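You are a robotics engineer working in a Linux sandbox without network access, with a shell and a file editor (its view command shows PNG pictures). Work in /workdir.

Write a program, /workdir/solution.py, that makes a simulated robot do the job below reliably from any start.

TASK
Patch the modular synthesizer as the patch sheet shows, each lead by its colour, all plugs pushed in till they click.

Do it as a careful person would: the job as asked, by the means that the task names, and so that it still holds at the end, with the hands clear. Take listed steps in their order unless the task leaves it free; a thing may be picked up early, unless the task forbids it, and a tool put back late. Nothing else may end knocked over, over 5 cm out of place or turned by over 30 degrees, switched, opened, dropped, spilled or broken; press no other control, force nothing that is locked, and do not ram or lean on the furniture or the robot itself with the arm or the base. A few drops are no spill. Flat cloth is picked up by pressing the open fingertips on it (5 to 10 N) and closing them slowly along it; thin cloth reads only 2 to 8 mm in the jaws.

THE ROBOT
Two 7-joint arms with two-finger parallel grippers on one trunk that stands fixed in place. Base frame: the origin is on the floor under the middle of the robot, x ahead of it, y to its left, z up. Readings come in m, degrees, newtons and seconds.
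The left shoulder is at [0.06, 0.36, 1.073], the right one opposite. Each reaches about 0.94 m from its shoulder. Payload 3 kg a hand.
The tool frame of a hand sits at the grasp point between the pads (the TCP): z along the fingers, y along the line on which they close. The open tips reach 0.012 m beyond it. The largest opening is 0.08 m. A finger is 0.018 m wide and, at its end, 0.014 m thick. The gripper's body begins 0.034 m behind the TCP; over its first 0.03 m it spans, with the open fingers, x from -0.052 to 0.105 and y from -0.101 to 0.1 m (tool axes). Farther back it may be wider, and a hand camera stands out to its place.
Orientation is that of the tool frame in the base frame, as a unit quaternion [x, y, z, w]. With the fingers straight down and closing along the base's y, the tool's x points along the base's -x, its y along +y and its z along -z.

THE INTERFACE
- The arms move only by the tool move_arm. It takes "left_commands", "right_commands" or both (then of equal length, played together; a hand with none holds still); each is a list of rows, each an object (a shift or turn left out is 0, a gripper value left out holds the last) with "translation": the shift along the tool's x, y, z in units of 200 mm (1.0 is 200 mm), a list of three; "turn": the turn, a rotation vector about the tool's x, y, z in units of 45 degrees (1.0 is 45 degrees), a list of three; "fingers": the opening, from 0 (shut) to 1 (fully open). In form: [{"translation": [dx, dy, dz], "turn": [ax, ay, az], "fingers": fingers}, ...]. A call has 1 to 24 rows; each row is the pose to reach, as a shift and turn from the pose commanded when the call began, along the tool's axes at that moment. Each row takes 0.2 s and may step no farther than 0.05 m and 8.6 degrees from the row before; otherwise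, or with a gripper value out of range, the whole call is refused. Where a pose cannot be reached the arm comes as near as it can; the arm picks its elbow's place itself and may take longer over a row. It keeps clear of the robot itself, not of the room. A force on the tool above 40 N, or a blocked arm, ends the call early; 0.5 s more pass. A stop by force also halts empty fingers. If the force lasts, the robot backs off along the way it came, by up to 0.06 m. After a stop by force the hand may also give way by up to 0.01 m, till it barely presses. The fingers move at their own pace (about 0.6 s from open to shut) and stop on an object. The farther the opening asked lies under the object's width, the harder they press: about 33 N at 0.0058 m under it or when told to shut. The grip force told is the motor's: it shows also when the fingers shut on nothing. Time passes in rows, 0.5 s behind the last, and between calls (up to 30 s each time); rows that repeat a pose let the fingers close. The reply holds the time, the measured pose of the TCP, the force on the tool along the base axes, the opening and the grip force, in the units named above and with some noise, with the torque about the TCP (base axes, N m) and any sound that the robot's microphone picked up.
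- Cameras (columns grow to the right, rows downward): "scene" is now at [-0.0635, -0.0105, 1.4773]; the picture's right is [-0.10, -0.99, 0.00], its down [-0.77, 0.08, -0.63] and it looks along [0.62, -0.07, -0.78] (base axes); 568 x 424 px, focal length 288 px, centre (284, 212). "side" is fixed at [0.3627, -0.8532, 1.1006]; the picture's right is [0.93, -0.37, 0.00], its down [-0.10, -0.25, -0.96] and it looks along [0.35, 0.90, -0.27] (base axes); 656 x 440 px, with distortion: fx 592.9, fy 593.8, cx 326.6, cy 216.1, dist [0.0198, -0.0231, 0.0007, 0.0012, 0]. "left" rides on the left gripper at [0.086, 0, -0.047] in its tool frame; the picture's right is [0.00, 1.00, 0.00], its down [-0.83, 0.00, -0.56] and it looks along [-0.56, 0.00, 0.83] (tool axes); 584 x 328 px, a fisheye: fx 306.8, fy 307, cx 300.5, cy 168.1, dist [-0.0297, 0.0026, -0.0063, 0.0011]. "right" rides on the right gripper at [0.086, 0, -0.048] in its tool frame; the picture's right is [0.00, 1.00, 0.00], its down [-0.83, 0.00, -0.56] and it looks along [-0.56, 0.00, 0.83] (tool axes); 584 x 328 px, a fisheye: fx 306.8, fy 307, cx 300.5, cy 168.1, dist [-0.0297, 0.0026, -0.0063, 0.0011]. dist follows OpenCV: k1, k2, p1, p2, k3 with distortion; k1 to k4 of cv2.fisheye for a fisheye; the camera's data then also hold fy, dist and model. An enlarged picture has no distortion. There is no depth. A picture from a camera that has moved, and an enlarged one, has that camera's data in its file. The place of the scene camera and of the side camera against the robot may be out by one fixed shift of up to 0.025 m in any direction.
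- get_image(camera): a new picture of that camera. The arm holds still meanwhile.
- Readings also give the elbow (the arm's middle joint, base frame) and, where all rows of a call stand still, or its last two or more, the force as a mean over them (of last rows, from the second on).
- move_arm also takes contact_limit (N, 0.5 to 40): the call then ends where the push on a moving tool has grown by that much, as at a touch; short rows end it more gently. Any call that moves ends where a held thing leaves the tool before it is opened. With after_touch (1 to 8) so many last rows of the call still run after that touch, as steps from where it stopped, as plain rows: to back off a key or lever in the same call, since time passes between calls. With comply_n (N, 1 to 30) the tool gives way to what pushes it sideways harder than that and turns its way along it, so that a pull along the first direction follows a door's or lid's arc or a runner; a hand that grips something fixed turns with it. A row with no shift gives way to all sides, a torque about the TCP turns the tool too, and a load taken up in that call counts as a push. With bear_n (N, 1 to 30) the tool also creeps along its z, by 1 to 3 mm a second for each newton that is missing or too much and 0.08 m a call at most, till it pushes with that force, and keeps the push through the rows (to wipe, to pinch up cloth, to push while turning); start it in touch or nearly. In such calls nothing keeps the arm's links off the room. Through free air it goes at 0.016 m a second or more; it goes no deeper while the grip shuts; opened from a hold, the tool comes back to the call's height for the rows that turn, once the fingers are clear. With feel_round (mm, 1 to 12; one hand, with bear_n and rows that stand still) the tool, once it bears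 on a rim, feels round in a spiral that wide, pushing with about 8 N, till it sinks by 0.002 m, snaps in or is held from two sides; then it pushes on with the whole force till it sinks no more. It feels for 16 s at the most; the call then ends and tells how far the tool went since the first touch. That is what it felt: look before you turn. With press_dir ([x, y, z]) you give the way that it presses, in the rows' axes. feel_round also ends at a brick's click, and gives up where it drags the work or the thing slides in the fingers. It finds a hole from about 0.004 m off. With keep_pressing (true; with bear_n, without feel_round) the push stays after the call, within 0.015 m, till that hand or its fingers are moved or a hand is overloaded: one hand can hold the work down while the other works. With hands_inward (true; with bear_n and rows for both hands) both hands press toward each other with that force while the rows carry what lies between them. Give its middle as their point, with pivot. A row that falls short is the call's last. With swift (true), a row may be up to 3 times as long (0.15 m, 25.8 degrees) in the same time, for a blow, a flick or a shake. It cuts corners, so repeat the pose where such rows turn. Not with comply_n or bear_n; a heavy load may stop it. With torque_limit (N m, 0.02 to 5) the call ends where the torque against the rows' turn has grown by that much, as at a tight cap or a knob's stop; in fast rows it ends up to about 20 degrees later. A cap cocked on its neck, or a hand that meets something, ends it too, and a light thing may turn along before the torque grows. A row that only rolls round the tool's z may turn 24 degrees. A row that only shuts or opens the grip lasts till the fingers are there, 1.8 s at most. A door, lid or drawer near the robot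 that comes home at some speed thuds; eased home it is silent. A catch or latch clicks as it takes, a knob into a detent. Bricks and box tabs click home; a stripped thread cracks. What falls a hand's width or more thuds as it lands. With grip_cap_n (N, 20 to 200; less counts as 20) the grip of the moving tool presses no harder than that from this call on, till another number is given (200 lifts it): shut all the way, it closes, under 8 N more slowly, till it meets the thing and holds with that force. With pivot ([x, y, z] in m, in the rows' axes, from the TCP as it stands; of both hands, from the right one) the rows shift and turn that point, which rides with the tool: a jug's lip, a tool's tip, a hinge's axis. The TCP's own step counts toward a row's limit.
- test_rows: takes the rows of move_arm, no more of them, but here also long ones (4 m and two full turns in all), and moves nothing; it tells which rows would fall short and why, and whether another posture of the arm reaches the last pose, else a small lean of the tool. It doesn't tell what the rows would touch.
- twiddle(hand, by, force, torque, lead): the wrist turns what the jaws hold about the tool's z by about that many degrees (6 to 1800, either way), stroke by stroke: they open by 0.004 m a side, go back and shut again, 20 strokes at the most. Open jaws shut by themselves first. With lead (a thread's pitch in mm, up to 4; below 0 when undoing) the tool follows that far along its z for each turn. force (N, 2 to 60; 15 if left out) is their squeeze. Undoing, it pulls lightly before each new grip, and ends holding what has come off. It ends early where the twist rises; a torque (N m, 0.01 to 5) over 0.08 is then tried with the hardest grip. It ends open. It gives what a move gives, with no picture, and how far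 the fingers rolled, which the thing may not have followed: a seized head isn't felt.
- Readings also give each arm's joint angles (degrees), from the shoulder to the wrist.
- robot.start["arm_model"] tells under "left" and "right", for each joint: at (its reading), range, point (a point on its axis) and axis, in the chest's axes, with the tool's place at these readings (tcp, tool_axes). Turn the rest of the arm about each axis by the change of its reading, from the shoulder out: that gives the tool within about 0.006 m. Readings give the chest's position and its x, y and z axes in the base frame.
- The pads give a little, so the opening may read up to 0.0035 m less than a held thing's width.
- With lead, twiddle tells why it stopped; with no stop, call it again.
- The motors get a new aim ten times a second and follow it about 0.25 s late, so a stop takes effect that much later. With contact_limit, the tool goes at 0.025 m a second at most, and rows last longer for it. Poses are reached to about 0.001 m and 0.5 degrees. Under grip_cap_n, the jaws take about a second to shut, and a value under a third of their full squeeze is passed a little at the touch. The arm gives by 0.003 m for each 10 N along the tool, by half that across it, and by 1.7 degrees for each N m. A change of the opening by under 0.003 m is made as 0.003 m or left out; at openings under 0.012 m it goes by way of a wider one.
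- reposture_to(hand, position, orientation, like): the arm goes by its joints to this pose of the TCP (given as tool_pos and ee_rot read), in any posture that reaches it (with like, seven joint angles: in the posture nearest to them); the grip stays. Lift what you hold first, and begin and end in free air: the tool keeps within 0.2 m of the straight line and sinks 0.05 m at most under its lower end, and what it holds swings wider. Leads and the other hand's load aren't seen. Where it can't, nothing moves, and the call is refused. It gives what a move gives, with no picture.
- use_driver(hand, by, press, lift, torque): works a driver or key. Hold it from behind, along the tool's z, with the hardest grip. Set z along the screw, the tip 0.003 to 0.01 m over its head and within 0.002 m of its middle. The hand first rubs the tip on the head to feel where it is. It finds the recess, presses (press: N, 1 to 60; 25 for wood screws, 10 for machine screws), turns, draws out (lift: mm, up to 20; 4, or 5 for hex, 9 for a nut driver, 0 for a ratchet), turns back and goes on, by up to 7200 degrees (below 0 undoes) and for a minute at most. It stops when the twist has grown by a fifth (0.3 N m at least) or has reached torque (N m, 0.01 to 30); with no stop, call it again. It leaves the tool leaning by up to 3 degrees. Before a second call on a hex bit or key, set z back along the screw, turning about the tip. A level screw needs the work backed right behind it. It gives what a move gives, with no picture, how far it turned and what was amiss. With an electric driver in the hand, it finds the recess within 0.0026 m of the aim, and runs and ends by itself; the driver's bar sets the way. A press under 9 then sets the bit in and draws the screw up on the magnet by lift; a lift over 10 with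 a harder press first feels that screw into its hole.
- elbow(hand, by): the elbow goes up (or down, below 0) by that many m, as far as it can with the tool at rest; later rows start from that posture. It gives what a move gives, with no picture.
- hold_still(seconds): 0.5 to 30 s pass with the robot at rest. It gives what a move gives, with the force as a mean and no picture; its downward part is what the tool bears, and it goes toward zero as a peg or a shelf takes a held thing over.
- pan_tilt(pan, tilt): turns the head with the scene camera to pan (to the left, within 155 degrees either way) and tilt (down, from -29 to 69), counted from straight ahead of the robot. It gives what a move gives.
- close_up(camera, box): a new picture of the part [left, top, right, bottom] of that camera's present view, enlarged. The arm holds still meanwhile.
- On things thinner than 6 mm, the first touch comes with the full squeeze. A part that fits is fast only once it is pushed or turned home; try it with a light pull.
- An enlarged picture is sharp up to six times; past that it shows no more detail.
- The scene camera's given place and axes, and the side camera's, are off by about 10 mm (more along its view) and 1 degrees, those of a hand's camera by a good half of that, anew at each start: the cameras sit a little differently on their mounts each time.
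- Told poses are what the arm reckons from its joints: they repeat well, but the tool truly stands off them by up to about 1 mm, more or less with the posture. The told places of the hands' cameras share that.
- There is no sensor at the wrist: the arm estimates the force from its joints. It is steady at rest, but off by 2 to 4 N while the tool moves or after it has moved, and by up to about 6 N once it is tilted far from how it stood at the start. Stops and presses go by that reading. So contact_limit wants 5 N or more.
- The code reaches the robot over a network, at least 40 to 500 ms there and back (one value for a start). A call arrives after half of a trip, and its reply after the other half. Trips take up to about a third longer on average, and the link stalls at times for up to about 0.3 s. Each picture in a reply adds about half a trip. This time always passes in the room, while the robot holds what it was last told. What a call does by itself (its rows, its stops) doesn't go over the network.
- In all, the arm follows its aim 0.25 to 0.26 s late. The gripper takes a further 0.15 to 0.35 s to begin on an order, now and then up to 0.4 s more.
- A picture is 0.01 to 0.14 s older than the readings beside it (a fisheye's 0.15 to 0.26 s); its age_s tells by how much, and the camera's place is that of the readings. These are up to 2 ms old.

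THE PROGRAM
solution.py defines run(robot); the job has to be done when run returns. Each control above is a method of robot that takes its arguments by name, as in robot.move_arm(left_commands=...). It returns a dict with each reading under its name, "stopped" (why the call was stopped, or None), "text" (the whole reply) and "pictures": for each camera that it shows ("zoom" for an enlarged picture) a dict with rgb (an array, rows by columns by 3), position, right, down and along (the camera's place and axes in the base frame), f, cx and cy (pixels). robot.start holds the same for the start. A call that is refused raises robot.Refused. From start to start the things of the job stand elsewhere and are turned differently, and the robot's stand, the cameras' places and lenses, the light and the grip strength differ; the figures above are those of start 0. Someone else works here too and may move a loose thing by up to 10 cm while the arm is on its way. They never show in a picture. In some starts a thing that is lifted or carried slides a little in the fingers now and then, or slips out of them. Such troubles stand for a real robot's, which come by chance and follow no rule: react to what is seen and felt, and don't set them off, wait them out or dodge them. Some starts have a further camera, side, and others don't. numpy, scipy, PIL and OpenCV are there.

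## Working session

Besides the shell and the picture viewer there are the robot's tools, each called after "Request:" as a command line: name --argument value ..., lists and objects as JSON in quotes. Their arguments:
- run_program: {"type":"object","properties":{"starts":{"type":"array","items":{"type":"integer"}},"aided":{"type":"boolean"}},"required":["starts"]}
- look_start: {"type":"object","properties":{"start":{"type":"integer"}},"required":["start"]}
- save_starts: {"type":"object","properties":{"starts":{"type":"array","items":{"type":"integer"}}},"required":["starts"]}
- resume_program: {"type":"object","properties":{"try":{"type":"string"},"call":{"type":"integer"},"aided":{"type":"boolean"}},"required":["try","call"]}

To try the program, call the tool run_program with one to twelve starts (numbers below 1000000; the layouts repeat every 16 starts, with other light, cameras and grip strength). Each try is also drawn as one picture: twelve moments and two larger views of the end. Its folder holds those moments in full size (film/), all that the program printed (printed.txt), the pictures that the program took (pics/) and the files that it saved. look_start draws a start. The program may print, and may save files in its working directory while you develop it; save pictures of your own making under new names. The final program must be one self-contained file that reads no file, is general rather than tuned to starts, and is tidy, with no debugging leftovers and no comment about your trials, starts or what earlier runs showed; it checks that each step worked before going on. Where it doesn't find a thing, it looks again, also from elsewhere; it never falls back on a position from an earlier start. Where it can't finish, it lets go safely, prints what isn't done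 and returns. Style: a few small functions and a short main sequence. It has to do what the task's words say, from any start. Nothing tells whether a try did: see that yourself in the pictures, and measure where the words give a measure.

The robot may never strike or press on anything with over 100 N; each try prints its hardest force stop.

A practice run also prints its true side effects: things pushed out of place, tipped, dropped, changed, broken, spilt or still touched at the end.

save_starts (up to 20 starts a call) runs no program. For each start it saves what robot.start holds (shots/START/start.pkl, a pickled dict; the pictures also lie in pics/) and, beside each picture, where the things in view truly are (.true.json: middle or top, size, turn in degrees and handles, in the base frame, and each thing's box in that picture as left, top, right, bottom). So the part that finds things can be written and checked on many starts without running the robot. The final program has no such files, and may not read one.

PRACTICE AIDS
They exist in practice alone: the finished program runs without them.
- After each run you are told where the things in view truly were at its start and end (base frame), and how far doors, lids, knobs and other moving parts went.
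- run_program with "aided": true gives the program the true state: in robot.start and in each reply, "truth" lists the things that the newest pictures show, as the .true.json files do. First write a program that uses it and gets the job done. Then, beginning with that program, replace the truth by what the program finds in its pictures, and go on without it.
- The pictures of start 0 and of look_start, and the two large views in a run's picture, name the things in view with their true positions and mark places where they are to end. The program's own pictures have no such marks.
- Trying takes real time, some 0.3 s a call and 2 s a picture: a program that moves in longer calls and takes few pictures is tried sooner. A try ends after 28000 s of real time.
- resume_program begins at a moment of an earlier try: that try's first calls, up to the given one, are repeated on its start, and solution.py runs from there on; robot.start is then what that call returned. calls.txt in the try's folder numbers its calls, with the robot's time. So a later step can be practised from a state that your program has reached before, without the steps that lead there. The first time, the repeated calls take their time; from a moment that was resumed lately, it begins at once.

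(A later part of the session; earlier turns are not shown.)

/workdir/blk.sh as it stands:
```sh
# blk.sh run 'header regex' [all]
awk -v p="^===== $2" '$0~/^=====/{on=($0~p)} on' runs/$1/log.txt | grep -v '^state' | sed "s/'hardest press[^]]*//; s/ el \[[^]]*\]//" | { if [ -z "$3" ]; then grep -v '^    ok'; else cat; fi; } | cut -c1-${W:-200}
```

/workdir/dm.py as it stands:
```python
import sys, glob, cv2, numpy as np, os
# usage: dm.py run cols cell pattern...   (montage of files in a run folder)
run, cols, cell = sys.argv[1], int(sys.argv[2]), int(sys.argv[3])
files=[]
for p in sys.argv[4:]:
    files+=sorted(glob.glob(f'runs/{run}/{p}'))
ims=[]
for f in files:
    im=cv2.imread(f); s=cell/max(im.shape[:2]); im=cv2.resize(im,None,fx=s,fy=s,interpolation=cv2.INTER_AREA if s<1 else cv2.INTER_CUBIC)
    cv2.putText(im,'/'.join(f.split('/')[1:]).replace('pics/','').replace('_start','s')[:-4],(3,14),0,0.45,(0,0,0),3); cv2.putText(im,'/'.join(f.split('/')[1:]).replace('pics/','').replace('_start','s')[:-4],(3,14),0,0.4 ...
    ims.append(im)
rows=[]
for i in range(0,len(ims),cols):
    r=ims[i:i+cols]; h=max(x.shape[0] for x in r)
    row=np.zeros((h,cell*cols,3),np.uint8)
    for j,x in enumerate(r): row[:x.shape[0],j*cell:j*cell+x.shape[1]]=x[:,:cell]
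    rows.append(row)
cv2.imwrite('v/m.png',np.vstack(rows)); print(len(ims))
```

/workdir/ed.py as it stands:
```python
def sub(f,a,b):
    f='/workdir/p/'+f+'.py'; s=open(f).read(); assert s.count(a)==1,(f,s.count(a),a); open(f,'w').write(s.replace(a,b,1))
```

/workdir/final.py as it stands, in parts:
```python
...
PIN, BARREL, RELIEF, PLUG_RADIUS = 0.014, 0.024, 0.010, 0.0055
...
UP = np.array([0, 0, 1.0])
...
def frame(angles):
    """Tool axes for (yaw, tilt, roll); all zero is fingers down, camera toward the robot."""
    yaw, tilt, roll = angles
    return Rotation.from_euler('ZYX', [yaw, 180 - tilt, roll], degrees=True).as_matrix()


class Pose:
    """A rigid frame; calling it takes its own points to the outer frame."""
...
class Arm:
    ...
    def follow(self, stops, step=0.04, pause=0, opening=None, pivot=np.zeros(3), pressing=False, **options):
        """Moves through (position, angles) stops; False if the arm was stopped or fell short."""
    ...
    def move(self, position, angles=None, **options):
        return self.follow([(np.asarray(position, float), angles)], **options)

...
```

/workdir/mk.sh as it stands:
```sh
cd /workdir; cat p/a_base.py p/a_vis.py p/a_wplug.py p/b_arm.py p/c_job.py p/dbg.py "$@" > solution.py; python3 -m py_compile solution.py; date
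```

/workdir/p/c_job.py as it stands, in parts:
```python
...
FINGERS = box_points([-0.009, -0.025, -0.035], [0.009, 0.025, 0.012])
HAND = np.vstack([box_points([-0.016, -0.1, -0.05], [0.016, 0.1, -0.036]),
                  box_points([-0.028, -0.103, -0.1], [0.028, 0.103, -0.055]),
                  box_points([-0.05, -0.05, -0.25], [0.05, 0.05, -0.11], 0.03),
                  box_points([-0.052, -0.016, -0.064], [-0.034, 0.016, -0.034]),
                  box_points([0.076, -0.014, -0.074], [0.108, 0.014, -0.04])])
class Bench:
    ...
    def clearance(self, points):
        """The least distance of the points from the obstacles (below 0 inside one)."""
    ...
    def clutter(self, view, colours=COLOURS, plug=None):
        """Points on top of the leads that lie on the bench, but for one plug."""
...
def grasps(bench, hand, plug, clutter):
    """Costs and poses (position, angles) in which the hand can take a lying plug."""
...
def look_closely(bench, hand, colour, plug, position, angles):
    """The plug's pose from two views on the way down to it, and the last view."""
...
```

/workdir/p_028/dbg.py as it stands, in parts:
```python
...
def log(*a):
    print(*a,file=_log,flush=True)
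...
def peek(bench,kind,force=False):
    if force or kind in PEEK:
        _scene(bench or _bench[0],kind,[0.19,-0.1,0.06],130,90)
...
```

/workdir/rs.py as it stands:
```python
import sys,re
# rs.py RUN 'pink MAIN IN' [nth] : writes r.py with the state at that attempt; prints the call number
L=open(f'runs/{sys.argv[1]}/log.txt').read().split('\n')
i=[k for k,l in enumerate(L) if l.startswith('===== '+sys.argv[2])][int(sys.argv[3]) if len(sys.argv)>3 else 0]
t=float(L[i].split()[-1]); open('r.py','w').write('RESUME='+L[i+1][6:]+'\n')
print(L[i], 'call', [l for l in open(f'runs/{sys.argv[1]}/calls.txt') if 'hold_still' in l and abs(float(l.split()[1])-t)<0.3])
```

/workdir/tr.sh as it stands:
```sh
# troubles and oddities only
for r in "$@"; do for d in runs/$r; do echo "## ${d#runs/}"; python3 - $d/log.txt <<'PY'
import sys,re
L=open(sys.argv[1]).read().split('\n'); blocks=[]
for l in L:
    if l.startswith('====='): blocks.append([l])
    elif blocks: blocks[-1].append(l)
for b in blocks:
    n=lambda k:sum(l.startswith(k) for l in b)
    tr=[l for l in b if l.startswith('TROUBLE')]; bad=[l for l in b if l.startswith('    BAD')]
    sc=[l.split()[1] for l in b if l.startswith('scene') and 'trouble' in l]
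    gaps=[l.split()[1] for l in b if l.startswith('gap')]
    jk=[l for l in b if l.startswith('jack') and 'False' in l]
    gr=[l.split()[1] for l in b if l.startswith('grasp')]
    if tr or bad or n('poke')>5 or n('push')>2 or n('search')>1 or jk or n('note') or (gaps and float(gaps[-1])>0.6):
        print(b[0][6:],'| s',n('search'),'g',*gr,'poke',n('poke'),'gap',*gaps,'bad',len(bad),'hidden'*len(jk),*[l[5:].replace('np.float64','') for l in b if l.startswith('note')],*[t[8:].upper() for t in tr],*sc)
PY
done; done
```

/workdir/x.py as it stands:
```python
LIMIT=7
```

View /workdir/v/m.png

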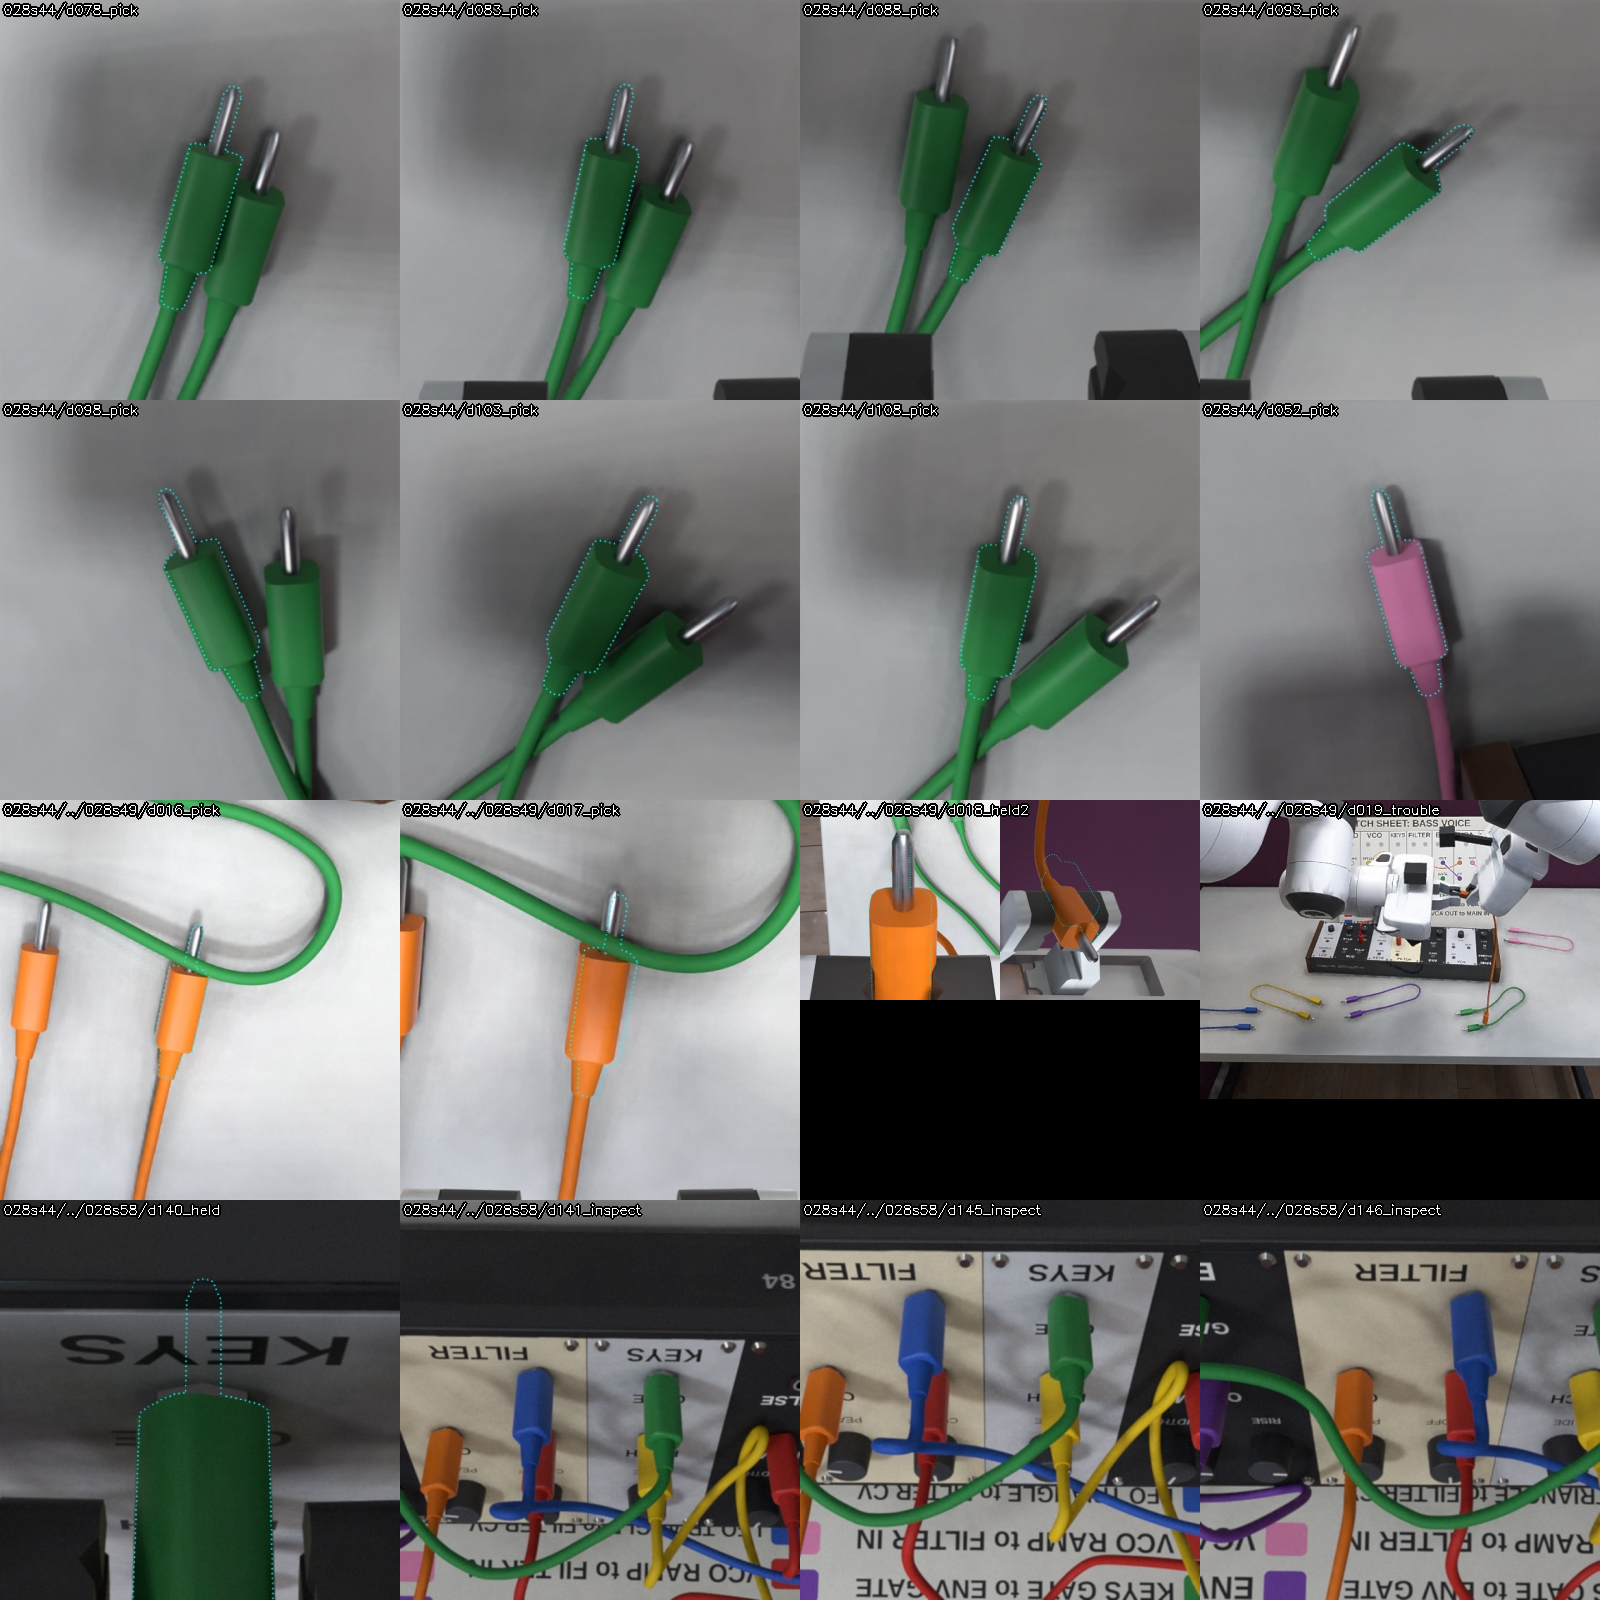

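```bash
cd /workdir; sh blk.sh 028_start58 'green KEYS GATE' | tail -16 | grep -A5 BAD | cut -c1-140; sh blk.sh 028_start62 'purple VCA CV' | grep -A3 BAD | cut -c1-140; grep -h "^grasp" runs/02[048]_*/log.txt | awk 'NR%1==0{c=$2; b=(c<5?"a<5":c<10?"b<10":c<15?"c<15":c<20?"d<20":c<30?"e<30":"f"); n[b]++} END{for(k in n) print k,n[k]}' | sort
python3 - <<'E'
from ed import sub
sub('c_job','''def take(bench, hand, plug, position, angles):''','''def spread(bench, hand, plug, yaw):
    """Presses the fingers on what lies beside a plug and opens them, which draws that away."""
    angles, touch = np.array([yaw, 0, 0]), plug([-BARREL / 2, 0, 0]) + 0.012 * UP
    if bench.clearance(Pose(touch, frame(angles))(np.vstack([HAND, FINGERS * [1, 1.9, 1]]))) > 0.003:
        hand.move(touch + 0.012 * UP, angles, opening=0.014, step=0.02, pause=2)
        hand.move(touch - 0.003 * UP, step=0.003, contact_limit=6)
        peek(bench, 'spread', True)
        hand.follow([(hand.position, None)] * 6, opening=0.062, bear_n=5, pressing=True)
        hand.move(touch + 0.05 * UP)


def take(bench, hand, plug, position, angles):''')
sub('c_job','''            plug, view = look_closely(bench, hand, colour, plug, position, angles)
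''','''            plug, view = look_closely(bench, hand, colour, plug, position, angles)
            if all(cost > SHALLOW for cost, _, _ in grasps(bench, hand, plug, bench.clutter(view, plug=plug))):
                log('note spread')
                spread(bench, hand, plug, angles[0])
                plug, view = look_closely(bench, hand, colour, plug, position, angles)
''')
sub('c_job',"20 * (shallow > 0.004)","SHALLOW * (shallow > 0.004)")
sub('c_job','''# ---------------------------------------------------------------- picking up
''','''# ---------------------------------------------------------------- picking up

SHALLOW = 20  # the cost of a grip that gets only the top of the barrel

''')
E
python3 rs.py 028_start44 'green ENV GATE' 0; sh mk.sh x.py r.py
```

```text
    BAD left t=1482.0 at [0.7263, 0.1342, 0.8323] F [0.2, -0.5, -2.9] w 0.0184 q [29, 40, -11, 108, -13, 11, 35] ["stopped in row 1 (left ha
inspect 141 KEYS GATE 0 {'KEYS GATE': np.float64(0.8)}
inspect 142 ENV GATE 0 {'ENV GATE': np.float64(-1.2)}
scene 143 snap
    BAD right t=739.9 at [0.6333, 0.0063, 0.7572] F [0.2, 0.2, 1.6] w 0.02 q [76, 64, -48, 96, 60, 41, 117] ["stopped in row 4 (right hand):
short by 0.0014805762146462564
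spot -0.06
show 61 held 0.585 [ 8.3 -1.1 13.3] 86.5 [22.3 -1.1 14.2] 0.0098 [-0.27  0.2 ]
a<5 646
b<10 315
c<15 89
d<20 18
e<30 6
f 25
===== green ENV GATE 0 838.1 call ['559 838.1 s hold_still\n']
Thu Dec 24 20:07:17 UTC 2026
```

```bash
cd /workdir; grep -n "BAD" runs/02[0468]_*/log.txt | grep -v start17 | awk '{print $1,$3,$4,$6,$7,$8,$10,$11,$12,$14}' | cut -c6-150; grep -n -B4 -A6 "BAD left t=1482.0" runs/028_start58/log.txt | cut -c1-135; grep "BAD left t=1482.0" runs/028_start58/log.txt | cut -c130-600
```

```text
020_start19/log.txt:121: left t=203.1 [0.5881, 0.1843, 0.7526] [1.3, 0.4, 1.2] 0.0101
020_start24/log.txt:178: left t=332.9 [0.6636, 0.3437, 0.7607] [0.3, 0.2, 0.6] 0.0199
020_start24/log.txt:209: left t=395.6 [0.6631, 0.3417, 0.7564] [0.0, -0.8, 1.0] 0.0199
020_start24/log.txt:348: left t=626.8 [0.6805, 0.0963, 0.7568] [-0.2, -0.7, 1.6] 0.0199
020_start24/log.txt:395: right t=706.0 [0.5996, -0.1632, 0.7545] [-0.4, 0.7, -1.8] 0.0199
020_start28/log.txt:73: right t=136.1 [0.6482, -0.1756, 0.7574] [0.7, 2.5, 0.4] 0.02
020_start28/log.txt:278: left t=501.2 [0.7515, 0.3765, 0.7616] [-0.6, 0.2, -0.4] 0.02
020_start28/log.txt:309: left t=569.6 [0.7513, 0.3737, 0.7591] [0.7, 0.8, 2.1] 0.02
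020_start30/log.txt:303: right t=555.5 [0.5904, -0.3344, 0.7568] [0.3, 0.7, -0.1] 0.0199
024_start36/log.txt:758: right t=1246.3 [0.6483, -0.0988, 0.7622] [0.1, -2.0, -0.4] 0.0202
026_start36/log.txt:256: right t=1342.5 [0.7358, -0.0194, 0.8496] [2.2, -2.3, -2.4] 0.0176
028_start44/log.txt:384: right t=585.7 [0.6389, -0.1736, 0.7631] [-0.5, -0.7, 2.2] 0.0201
028_start58/log.txt:987: left t=1482.0 [0.7263, 0.1342, 0.8323] [0.2, -0.5, -2.9] 0.0184
028_start62/log.txt:441: right t=739.9 [0.6333, 0.0063, 0.7572] [0.2, 0.2, 1.6] 0.02
983-    ok  left t=1478.2 at [0.7348, 0.1335, 0.8149] F [-0.2, -1.3, 3.6] w 0.0113 q [28, 43, -10, 105, -13, 10, 35] el [0.31, 0.24, 1.
984-    ok  left t=1479.7 at [0.7351, 0.1335, 0.8144] F [1.7, -1.9, 1.3] w 0.0184 q [28, 43, -10, 105, -13, 10, 35] el [0.31, 0.24, 1.2
985-show 140 held 0.892 [ 8.2  0.2 20.2] 24.7 [14.1  0.2 32.9] 0.0184 [0. 0.]
986-gap -1.4 [ 1.7 -1.9  1.3]
987:    BAD left t=1482.0 at [0.7263, 0.1342, 0.8323] F [0.2, -0.5, -2.9] w 0.0184 q [29, 40, -11, 108, -13, 11, 35] el [0.3, 0.25, 1.2
988-    ok  left t=1486.1 at [0.7349, 0.1322, 0.8748] F [0.1, 0.1, -1.2] w 0.0799 q [29, 36, -11, 107, -10, 15, 31] el [0.29, 0.25, 1.2
989-    ok  left t=1491.7 at [0.6952, 0.1332, 0.9255] F [0.8, -1.4, -0.7] w 0.0799 q [33, 25, -14, 116, -12, 17, 33] el [0.24, 0.26, 1.
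990-    ok  left t=1493.2 at [0.6437, 0.112, 0.9229] F [0.8, -0.6, -1.2] w 0.0799 q [36, 20, -12, 122, -11, 20, 36] el [0.22, 0.27, 1.3
991-inspect 141 KEYS GATE 0 {'KEYS GATE': np.float64(0.8)}
992-    ok  left t=1495.1 at [0.6461, -0.0153, 0.9228] F [0.5, -1.2, 0.9] w 0.0799 q [44, 29, -11, 106, -12, 29, 46] el [0.23, 0.22, 1.
993-inspect 142 ENV GATE 0 {'ENV GATE': np.float64(-1.2)}
.26] ["stopped in row 1 (left hand): the force on the tool changed by as much as was asked; the commanded pose now lies on the row's line, as far along as the tool got"] [1.0, 25.0, -0.0]
```

Request:
resume_program --try "028_start44" --call 559

```text
start 44: the program ran to its end; ended at 1341 s after 322 calls; force stops 1, the hardest at 40 N; side effects: none; picture: runs/029_start44/film.png
truly, at the start (base frame, m): yellow patch lead middle [0.745, 0.433, 0.744]; yellow plug middle [0.734, 0.339, 0.746], turned 41.0 degrees; yellow plug middle [0.693, 0.35, 0.745], turned -41.0 degrees; green patch lead middle [0.721, -0.383, 0.744]; green plug middle [0.701, -0.289, 0.746], turned -130.0 degrees; green plug middle [0.744, -0.29, 0.745], turned 170.0 degrees; red patch lead middle [0.79, 0.461, 0.744]; red plug middle [0.818, 0.364, 0.745], turned -165.0 degrees; red plug middle [0.778, 0.372, 0.745], turned -159.0 degrees; blue patch lead middle [0.603, 0.395, 0.743]; blue plug middle [0.624, 0.302, 0.745], turned -141.0 degrees; blue plug middle [0.58, 0.302, 0.745], turned -41.0 degrees; orange patch lead middle [0.689, -0.373, 0.743]; orange plug middle [0.612, -0.316, 0.745], turned 177.0 degrees; orange plug middle [0.645, -0.287, 0.745], turned -178.0 degrees; purple patch lead middle [0.596, 0.013, 0.743]
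truly, at the end (base frame, m): yellow patch lead middle [0.81, 0.118, 0.826]; yellow plug middle [0.781, 0.188, 0.804], turned 146.0 degrees; yellow plug middle [0.771, 0.104, 0.804], turned 176.0 degrees; green patch lead middle [0.771, 0.032, 0.853]; green plug middle [0.736, 0.109, 0.803], turned -4.0 degrees; green plug middle [0.721, -0.018, 0.804], turned -162.0 degrees; red patch lead middle [0.814, 0.099, 0.832]; red plug middle [0.767, 0.062, 0.803], turned -180.0 degrees; red plug middle [0.778, 0.152, 0.804], turned 17.0 degrees; blue patch lead middle [0.779, 0.145, 0.846]; blue plug middle [0.751, 0.24, 0.804], turned -33.0 degrees; blue plug middle [0.731, 0.066, 0.803], turned 176.0 degrees; orange patch lead middle [0.803, -0.019, 0.828]; orange plug middle [0.762, 0.026, 0.804], turned -10.0 degrees; orange plug middle [0.751, -0.069, 0.804], turned -28.0 degrees; purple patch lead middle [0.731, -0.047, 0.819]
solution.py:1311: UserWarning: Gimbal lock detected. Setting third angle to zero since it is not possible to uniquely determine all angles.
  ok=_send(self,rows,**k)
All plugs are in.
```

```bash
cd /workdir; sh tr.sh '029_*' | cut -c1-300; grep -v "^state" runs/029_start44/log.txt | head -64 | sed -E 's/ q \[[^]]*\] el \[[^]]*\]//' | cut -c1-210; python3 dm.py 029_start44 4 400 'd00[2-9]*' 'd01[0-3]*'
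```

```text
## 029_start44
green ENV GATE 0 840.6 | s 1 g 3.5 36.1 poke 0 gap bad 4  spread tracked 0.0002 [5, 2] 0.28 THE PLUG DID NOT GET THERE 8
green KEYS GATE 0 1046.5 | s 1 g 8.6 30.8 poke 2 gap 3.7 -0.4 bad 0  spread
===== green ENV GATE 0 840.6
    ok  right t=841.6 at [0.6875, 0.0192, 0.9998] F [0.9, -1.7, -0.9] w 0.0178  [-42.0, 20.0, -0.0]
    ok  right t=844.9 at [0.5794, -0.1515, 1.0143] F [-0.1, -1.0, 1.5] w 0.0  [-7.0, 3.0, 0.0]
search green [(0.89, [0.526, -0.025, -0.048], 123), (0.76, [0.65, 0.043, -0.048], -67), (0.71, [0.572, 0.005, -0.048], 103), (0.64, [0.661, 0.049, -0.048], -67)]
grasp 3.5 right [ 0.7052 -0.2912  0.7549] [-57. -15.   0.]
    ok  right t=849.5 at [0.6719, -0.3126, 0.8849] F [-0.1, -1.3, 1.4] w 0.0201  [-57.0, -15.0, 0.0]
show 1 pick 0.66 [ 0.525 -0.022 -0.052] 105.5 [-0.235  0.926  0.294]
    ok  right t=851.3 at [0.7053, -0.2911, 0.8245] F [-1.7, -1.0, 0.5] w 0.0201  [-57.0, -15.0, 0.0]
show 2 pick 0.614 [ 0.525 -0.023 -0.051] 107.1 [-0.145  0.958  0.249]
note spread
    ok  right t=854.0 at [0.7057, -0.2931, 0.7693] F [-0.1, -1.4, 2.3] w 0.0139  [-57.0, 0.0, 0.0]
    BAD right t=855.6 at [0.7058, -0.292, 0.7633] F [0.8, -1.7, 1.5] w 0.0139 ["stopped in row 5 (right hand): the force on the tool changed by as much as was asked; the commanded pose now lies on the row's lin
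scene 3 spread
    ok  right t=858.1 at [0.705, -0.293, 0.754] F [0.5, -0.6, 1.0] w 0.062  [-57.0, -0.0, -0.0]
    BAD right t=859.1 at [0.7045, -0.2934, 0.7964] F [0.6, 0.4, -0.3] w 0.062  [-57.0, -0.0, 0.0]
    ok  right t=860.7 at [0.6712, -0.3134, 0.8859] F [-0.4, -0.3, 0.6] w 0.0195  [-57.0, -15.0, 0.0]
show 4 pick 0.676 [ 0.526 -0.023 -0.051] 114.0 [-0.039  0.001  0.999]
    ok  right t=863.2 at [0.7054, -0.292, 0.8258] F [0.3, -1.5, 1.8] w 0.0195  [-57.0, -15.0, 0.0]
show 5 pick 0.643 [ 0.526 -0.023 -0.051] 113.0 [-0.078  0.015  0.997]
grasp 36.1 right [ 0.7058 -0.2967  0.7629] [-67. -11.  -9.]
    ok  right t=865.9 at [0.7058, -0.2976, 0.7769] F [1.3, -1.5, 0.8] w 0.0195  [-67.0, -11.0, -9.0]
    ok  right t=867.3 at [0.7059, -0.2966, 0.7635] F [0.3, -0.7, 0.8] w 0.0195  [-67.0, -11.0, -9.0]
short by 0.0005797670218588014
    ok  right t=868.5 at [0.7059, -0.2967, 0.7635] F [0.3, -0.9, 1.0] w 0.0089  grip
spot -0.06
    ok  right t=873.0 at [0.5527, -0.2764, 1.0728] F [0.1, -0.9, 0.7] w 0.0089  [-82.0, -25.0, 0.0]
    ok  right t=875.8 at [0.566, -0.0183, 1.0881] F [0.1, -1.0, 1.6] w 0.0089  [-97.0, -29.0, 0.0]
    ok  left t=880.9 at [0.4829, 0.1335, 1.1088] F [-2.9, -2.7, -2.6] w 0.0224  [-97.0, 90.0, 0.0]
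show 6 held 0.619 [11.7 -1.2 20.5] 76.6 [25.3 -1.6 23.7] 0.0089 [0.35  0.071]
    ok  left t=883.3 at [0.5745, 0.0619, 1.0745] F [-3.6, -1.4, -2.0] w 0.0224  [-97.0, 90.0, 0.0]
    ok  left t=884.5 at [0.5689, 0.0171, 1.0779] F [-4.2, -1.2, -2.3] w 0.0224  [-97.0, 90.0, 0.0]
    BAD left t=885.4 at [0.5688, 0.0171, 1.0779] F [-4.0, -1.5, -2.7] w 0.0023 ['stopped in row 1 (right hand): the held thing left the tool; the commanded pose is now the measured one'] grip
    ok  right t=886.5 at [0.5659, -0.0186, 1.0883] F [-0.5, -1.6, 1.4] w 0.0221  grip
    ok  right t=888.7 at [0.5651, -0.0193, 1.0694] F [-1.8, -1.8, 2.5] w 0.0221  [-97.0, -81.0, 0.0]
    ok  right t=889.7 at [0.5646, -0.0191, 1.0693] F [-4.0, -1.3, 2.2] w 0.0119  grip
    ok  left t=890.7 at [0.5687, 0.0173, 1.078] F [-4.1, -0.9, -2.1] w 0.0224  grip
    ok  left t=892.9 at [0.483, 0.134, 1.1086] F [-3.0, -1.5, -1.9] w 0.0224  [-97.0, 90.0, 0.0]
show 7 held 0.754 [ 9.   0.3 21. ] 31.7 [16.3 -0.  32.9] 0.0119 [ 0.012 -0.196]
    ok  right t=901.4 at [0.5627, -0.0391, 1.0731] F [0.0, -1.2, 0.1] w 0.0116  [-67.0, -10.0, 0.0]
    BAD right t=904.6 at [0.5138, 0.0915, 1.0697] F [-0.1, -3.6, 0.8] w 0.0116 ['stops so far: 1, the hardest at 40 N', 'stopped in row 14 (right hand): the force on the tool passed its limit at 40 N (the readi
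TROUBLE the plug did not get there
scene 8 trouble
    ok  right t=921.9 at [0.5967, 0.0029, 0.7708] F [-0.8, -0.7, 0.9] w 0.0116 ['stops so far: 1, the hardest at 40 N'] [-7.0, -15.0, 0.0]
    ok  right t=923.3 at [0.5967, 0.0029, 0.7709] F [-0.7, -0.9, 1.1] w 0.0597 ['stops so far: 1, the hardest at 40 N'] grip
    ok  right t=924.1 at [0.5967, 0.0029, 0.7709] F [-0.7, -0.8, 1.1] w 0.0597 ['stops so far: 1, the hardest at 40 N'] grip
    ok  right t=947.3 at [0.4808, -0.2999, 1.0598] F [0.2, 0.3, 0.6] w 0.0597 ['stops so far: 1, the hardest at 40 N'] [0.0, 0.0, 0.0]
    ok  left t=948.9 at [0.5496, 0.2019, 1.0593] F [-0.5, -0.5, 0.3] w 0.0 ['stops so far: 1, the hardest at 40 N'] [0.0, 10.0, 0.0]
    ok  right t=951.4 at [0.5506, -0.2007, 1.0597] F [-0.2, -2.3, 1.1] w 0.0 ['stops so far: 1, the hardest at 40 N'] [0.0, 10.0, 0.0]
    ok  left t=955.0 at [0.6886, 0.1872, 0.9354] F [0.5, -0.2, -1.2] w 0.0 ['stops so far: 1, the hardest at 40 N'] [-7.0, 10.0, 0.0]
    ok  left t=956.1 at [0.6882, 0.188, 0.9996] F [0.7, -0.6, -1.3] w 0.0 ['stops so far: 1, the hardest at 40 N'] [-7.0, 10.0, 0.0]
    ok  right t=960.7 at [0.6577, -0.0695, 0.9353] F [0.7, -2.4, 0.7] w 0.0 ['stops so far: 1, the hardest at 40 N'] [-7.0, 10.0, 0.0]
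note tracked 0.0002 [5, 2] 0.28
    ok  right t=961.9 at [0.6574, -0.07, 1.0003] F [0.2, -0.9, 1.1] w 0.0 ['stops so far: 1, the hardest at 40 N'] [-7.0, 10.0, 0.0]
    ok  left t=965.8 at [0.6335, 0.1013, 0.9825] F [-0.3, -0.9, -0.1] w 0.0 ['stops so far: 1, the hardest at 40 N'] [-7.0, 20.0, 0.0]
    ok  left t=967.2 at [0.645, 0.1013, 0.9223] F [2.0, -0.3, -0.3] w 0.0 ['stops so far: 1, the hardest at 40 N'] [-7.0, 20.0, 0.0]
inspect 9 KEYS GATE 0 {'KEYS GATE': inf}
    ok  left t=968.3 at [0.6451, 0.1015, 1.0002] F [1.6, -0.2, -0.8] w 0.0 ['stops so far: 1, the hardest at 40 N'] [-7.0, 20.0, 0.0]
    ok  right t=972.3 at [0.6185, -0.0232, 0.9827] F [0.9, -0.8, 1.6] w 0.0 ['stops so far: 1, the hardest at 40 N'] [-7.0, 20.0, 0.0]
    ok  right t=973.7 at [0.6297, -0.0256, 0.9222] F [0.5, -1.7, 0.7] w 0.0 ['stops so far: 1, the hardest at 40 N'] [-7.0, 20.0, 0.0]
inspect 10 ENV GATE 0 {'ENV GATE': inf}
===== green ENV GATE 0 974.9
    ok  right t=975.9 at [0.6298, -0.026, 0.9995] F [1.0, -2.0, 0.2] w 0.0 ['stops so far: 1, the hardest at 40 N'] [-7.0, 20.0, 0.0]
    ok  right t=978.4 at [0.5794, -0.1514, 1.014] F [0.3, -1.7, 1.2] w 0.0 ['stops so far: 1, the hardest at 40 N'] [-7.0, 3.0, 0.0]
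search green [(1.13, [0.203, -0.177, -0.048], 103), (1.03, [0.26, -0.167, -0.048], -137), (0.75, [0.192, -0.183, -0.048], 103), (0.59, [0.27, -0.176, -0.048], -137)]
12
```

View /workdir/v/m.png

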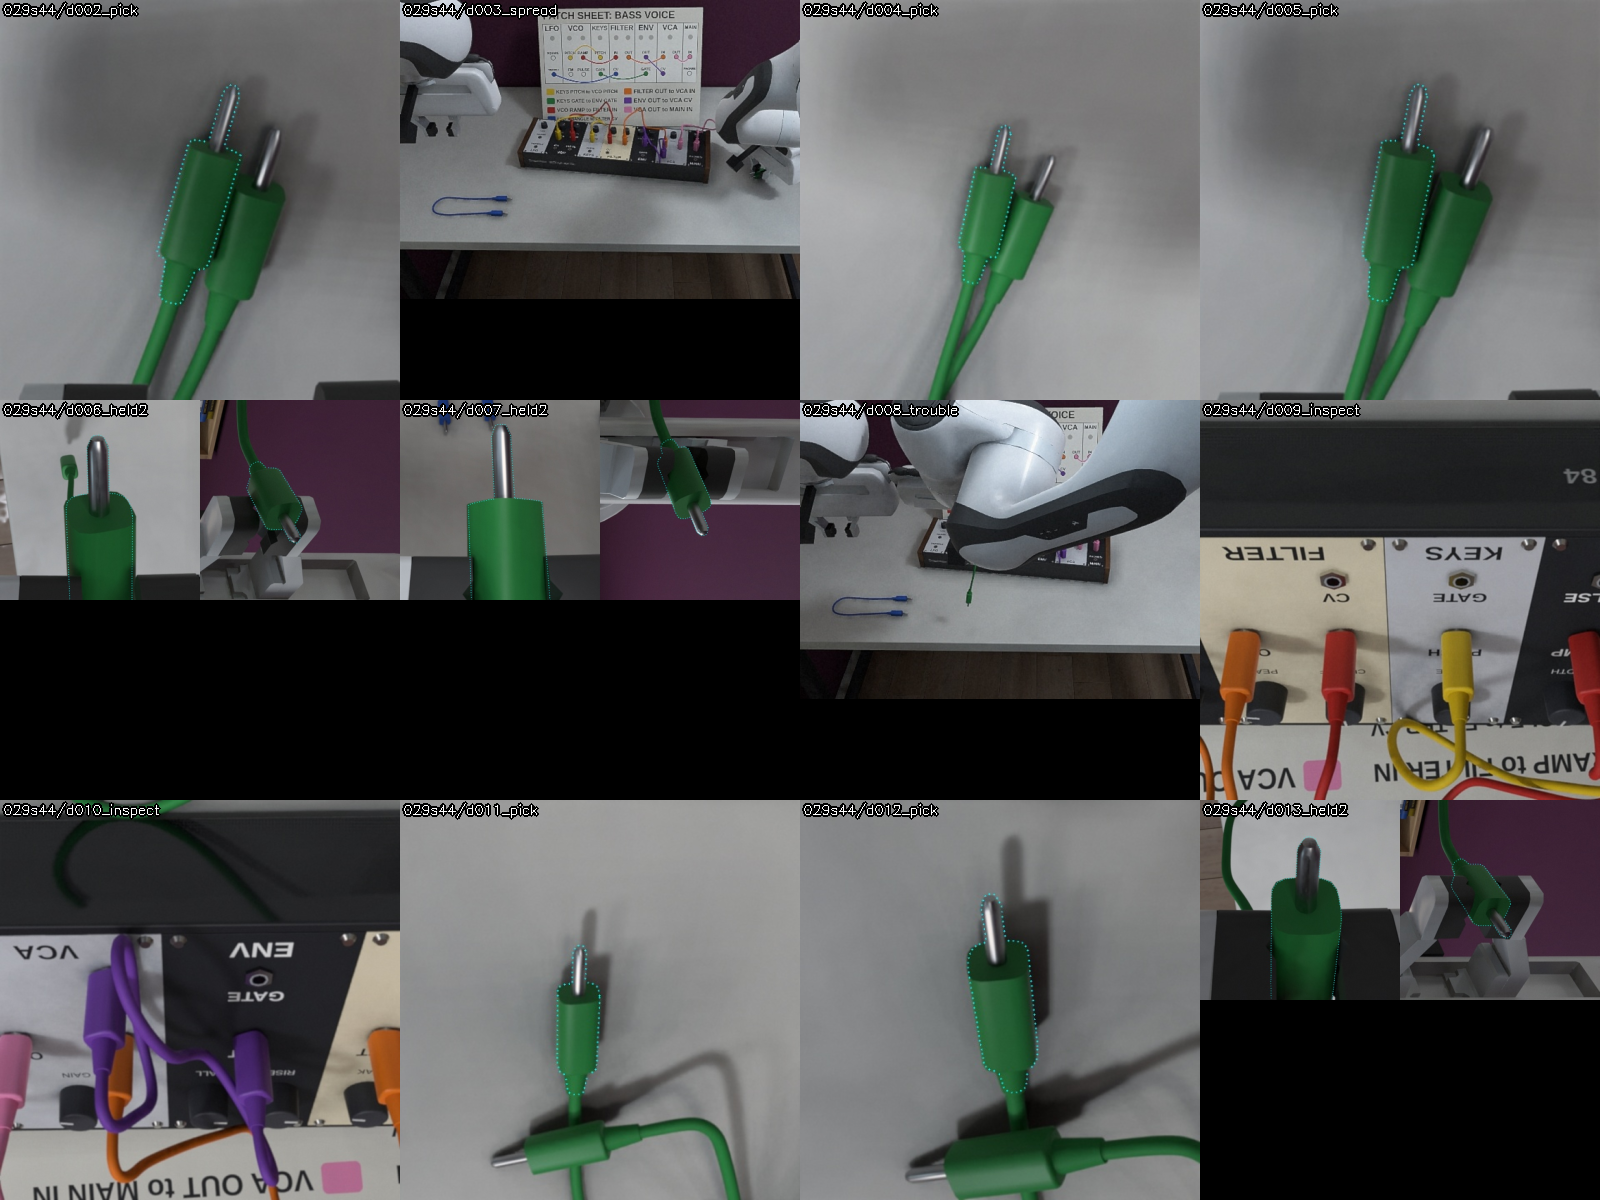

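```bash
cd /workdir; grep "BAD right t=904.6" runs/029_start44/log.txt | cut -c1-900; grep -h "passed its limit" runs/*/log.txt | cut -c1-200 | head; grep -l "passed its limit" runs/*/log.txt; python3 - <<'E'
import glob,re,numpy as np
# how far each hand goes to the other side while high up
for side,n in ((1,'left'),(-1,'right')):
    P=[]
    for f in glob.glob('runs/02[0-9]_*/log.txt'):
        for l in open(f):
            m=re.match(r'    (ok |BAD) %s t=\S+ at \[([^]]*)\]'%n,l)
            if m: P.append([float(x) for x in m.group(2).split(',')])
    P=np.array(P); Q=P[np.argsort(P[:,1]*side)[:400]]
    print(n,len(P),Q[::40].round(2).tolist())
E
python3 dm.py 029_start44 1 1000 'd008*'
```

```text
    BAD right t=904.6 at [0.5138, 0.0915, 1.0697] F [-0.1, -3.6, 0.8] w 0.0116 q [45, 9, 5, 114, -39, 46, 82] el [0.15, -0.26, 1.37] ['stops so far: 1, the hardest at 40 N', 'stopped in row 14 (right hand): the force on the tool passed its limit at 40 N (the readings are from after the stop); the commanded pose is now the measured one'] [-7.0, 32.0, -0.0]
    BAD left t=465.9 at [0.7588, 0.0532, 0.8106] F [-1.2, 2.1, 2.0] w 0.0118 q [37, 51, -14, 90, 0, 17, 28] el [0.31, 0.2, 1.21] ['heard: snap', 'stops so far: 1, the hardest at 40 N', 'stopped in row
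    BAD left t=388.2 at [0.7502, 0.0476, 0.8143] F [-1.6, -0.4, 2.6] w 0.0104 q [24, 49, 0, 88, -31, 25, 59] el [0.33, 0.24, 1.22] ['heard: snap', 'stops so far: 1, the hardest at 40 N', 'stopped in r
    BAD left t=791.3 at [0.5108, 0.2625, 1.0511] F [0.9, -0.3, -0.6] w 0.0 q [-104, 29, 121, 137, -30, 61, 35] el [0.1, 0.49, 1.37] ['the left forearm leant on something, up to 80 N', 'hardest press o
    BAD right t=3034.3 at [0.6353, 0.0288, 0.7538] F [-1.8, 2.2, -1.0] w 0.0101 q [-117, -62, 142, 83, 44, 54, -14] el [0.24, -0.11, 1.16] ['stops so far: 1, the hardest at 40 N', 'stopped in row 1 (r
    BAD left t=898.7 at [0.5102, 0.2636, 1.0499] F [-2.9, 0.3, 0.5] w 0.0 q [-104, 29, 121, 137, -30, 61, 34] el [0.1, 0.49, 1.37] ['the left forearm leant on something, up to 58 N', 'stops so far: 1,
    BAD right t=2987.7 at [0.4853, 0.1165, 0.9889] F [1.6, 1.7, 0.0] w 0.0192 q [27, 18, 24, 110, -20, 47, 57] el [0.2, -0.25, 1.35] ['stops so far: 1, the hardest at 40 N', 'stopped in row 5 (right h
    BAD left t=203.1 at [0.5881, 0.1843, 0.7526] F [1.3, 0.4, 1.2] w 0.0101 q [19, 35, 0, 123, 11, 22, 86] el [0.3, 0.28, 1.28] ['stops so far: 1, the hardest at 40 N', 'stopped in row 1 (left hand): 
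    BAD right t=904.6 at [0.5138, 0.0915, 1.0697] F [-0.1, -3.6, 0.8] w 0.0116 q [45, 9, 5, 114, -39, 46, 82] el [0.15, -0.26, 1.37] ['stops so far: 1, the hardest at 40 N', 'stopped in row 14 (right 
runs/013_start3/log.txt
runs/013_start5/log.txt
runs/019_start20/log.txt
runs/019_start24/log.txt
runs/019_start30/log.txt
runs/020_start17/log.txt
runs/020_start19/log.txt
runs/029_start44/log.txt
left 11978 [[0.63, -0.19, 0.92], [0.64, -0.16, 0.76], [0.66, -0.14, 0.91], [0.63, -0.13, 0.92], [0.62, -0.12, 0.92], [0.63, -0.11, 0.91], [0.62, -0.1, 0.92], [0.63, -0.1, 0.92], [0.58, -0.09, 1.08], [0.61, -0.09, 1.08]]
right 11896 [[0.64, 0.25, 0.92], [0.62, 0.19, 0.92], [0.63, 0.17, 0.92], [0.63, 0.16, 0.77], [0.64, 0.15, 0.92], [0.6, 0.14, 0.92], [0.64, 0.13, 0.92], [0.62, 0.12, 0.92], [0.62, 0.12, 0.92], [0.59, 0.1, 0.76]]
1
```

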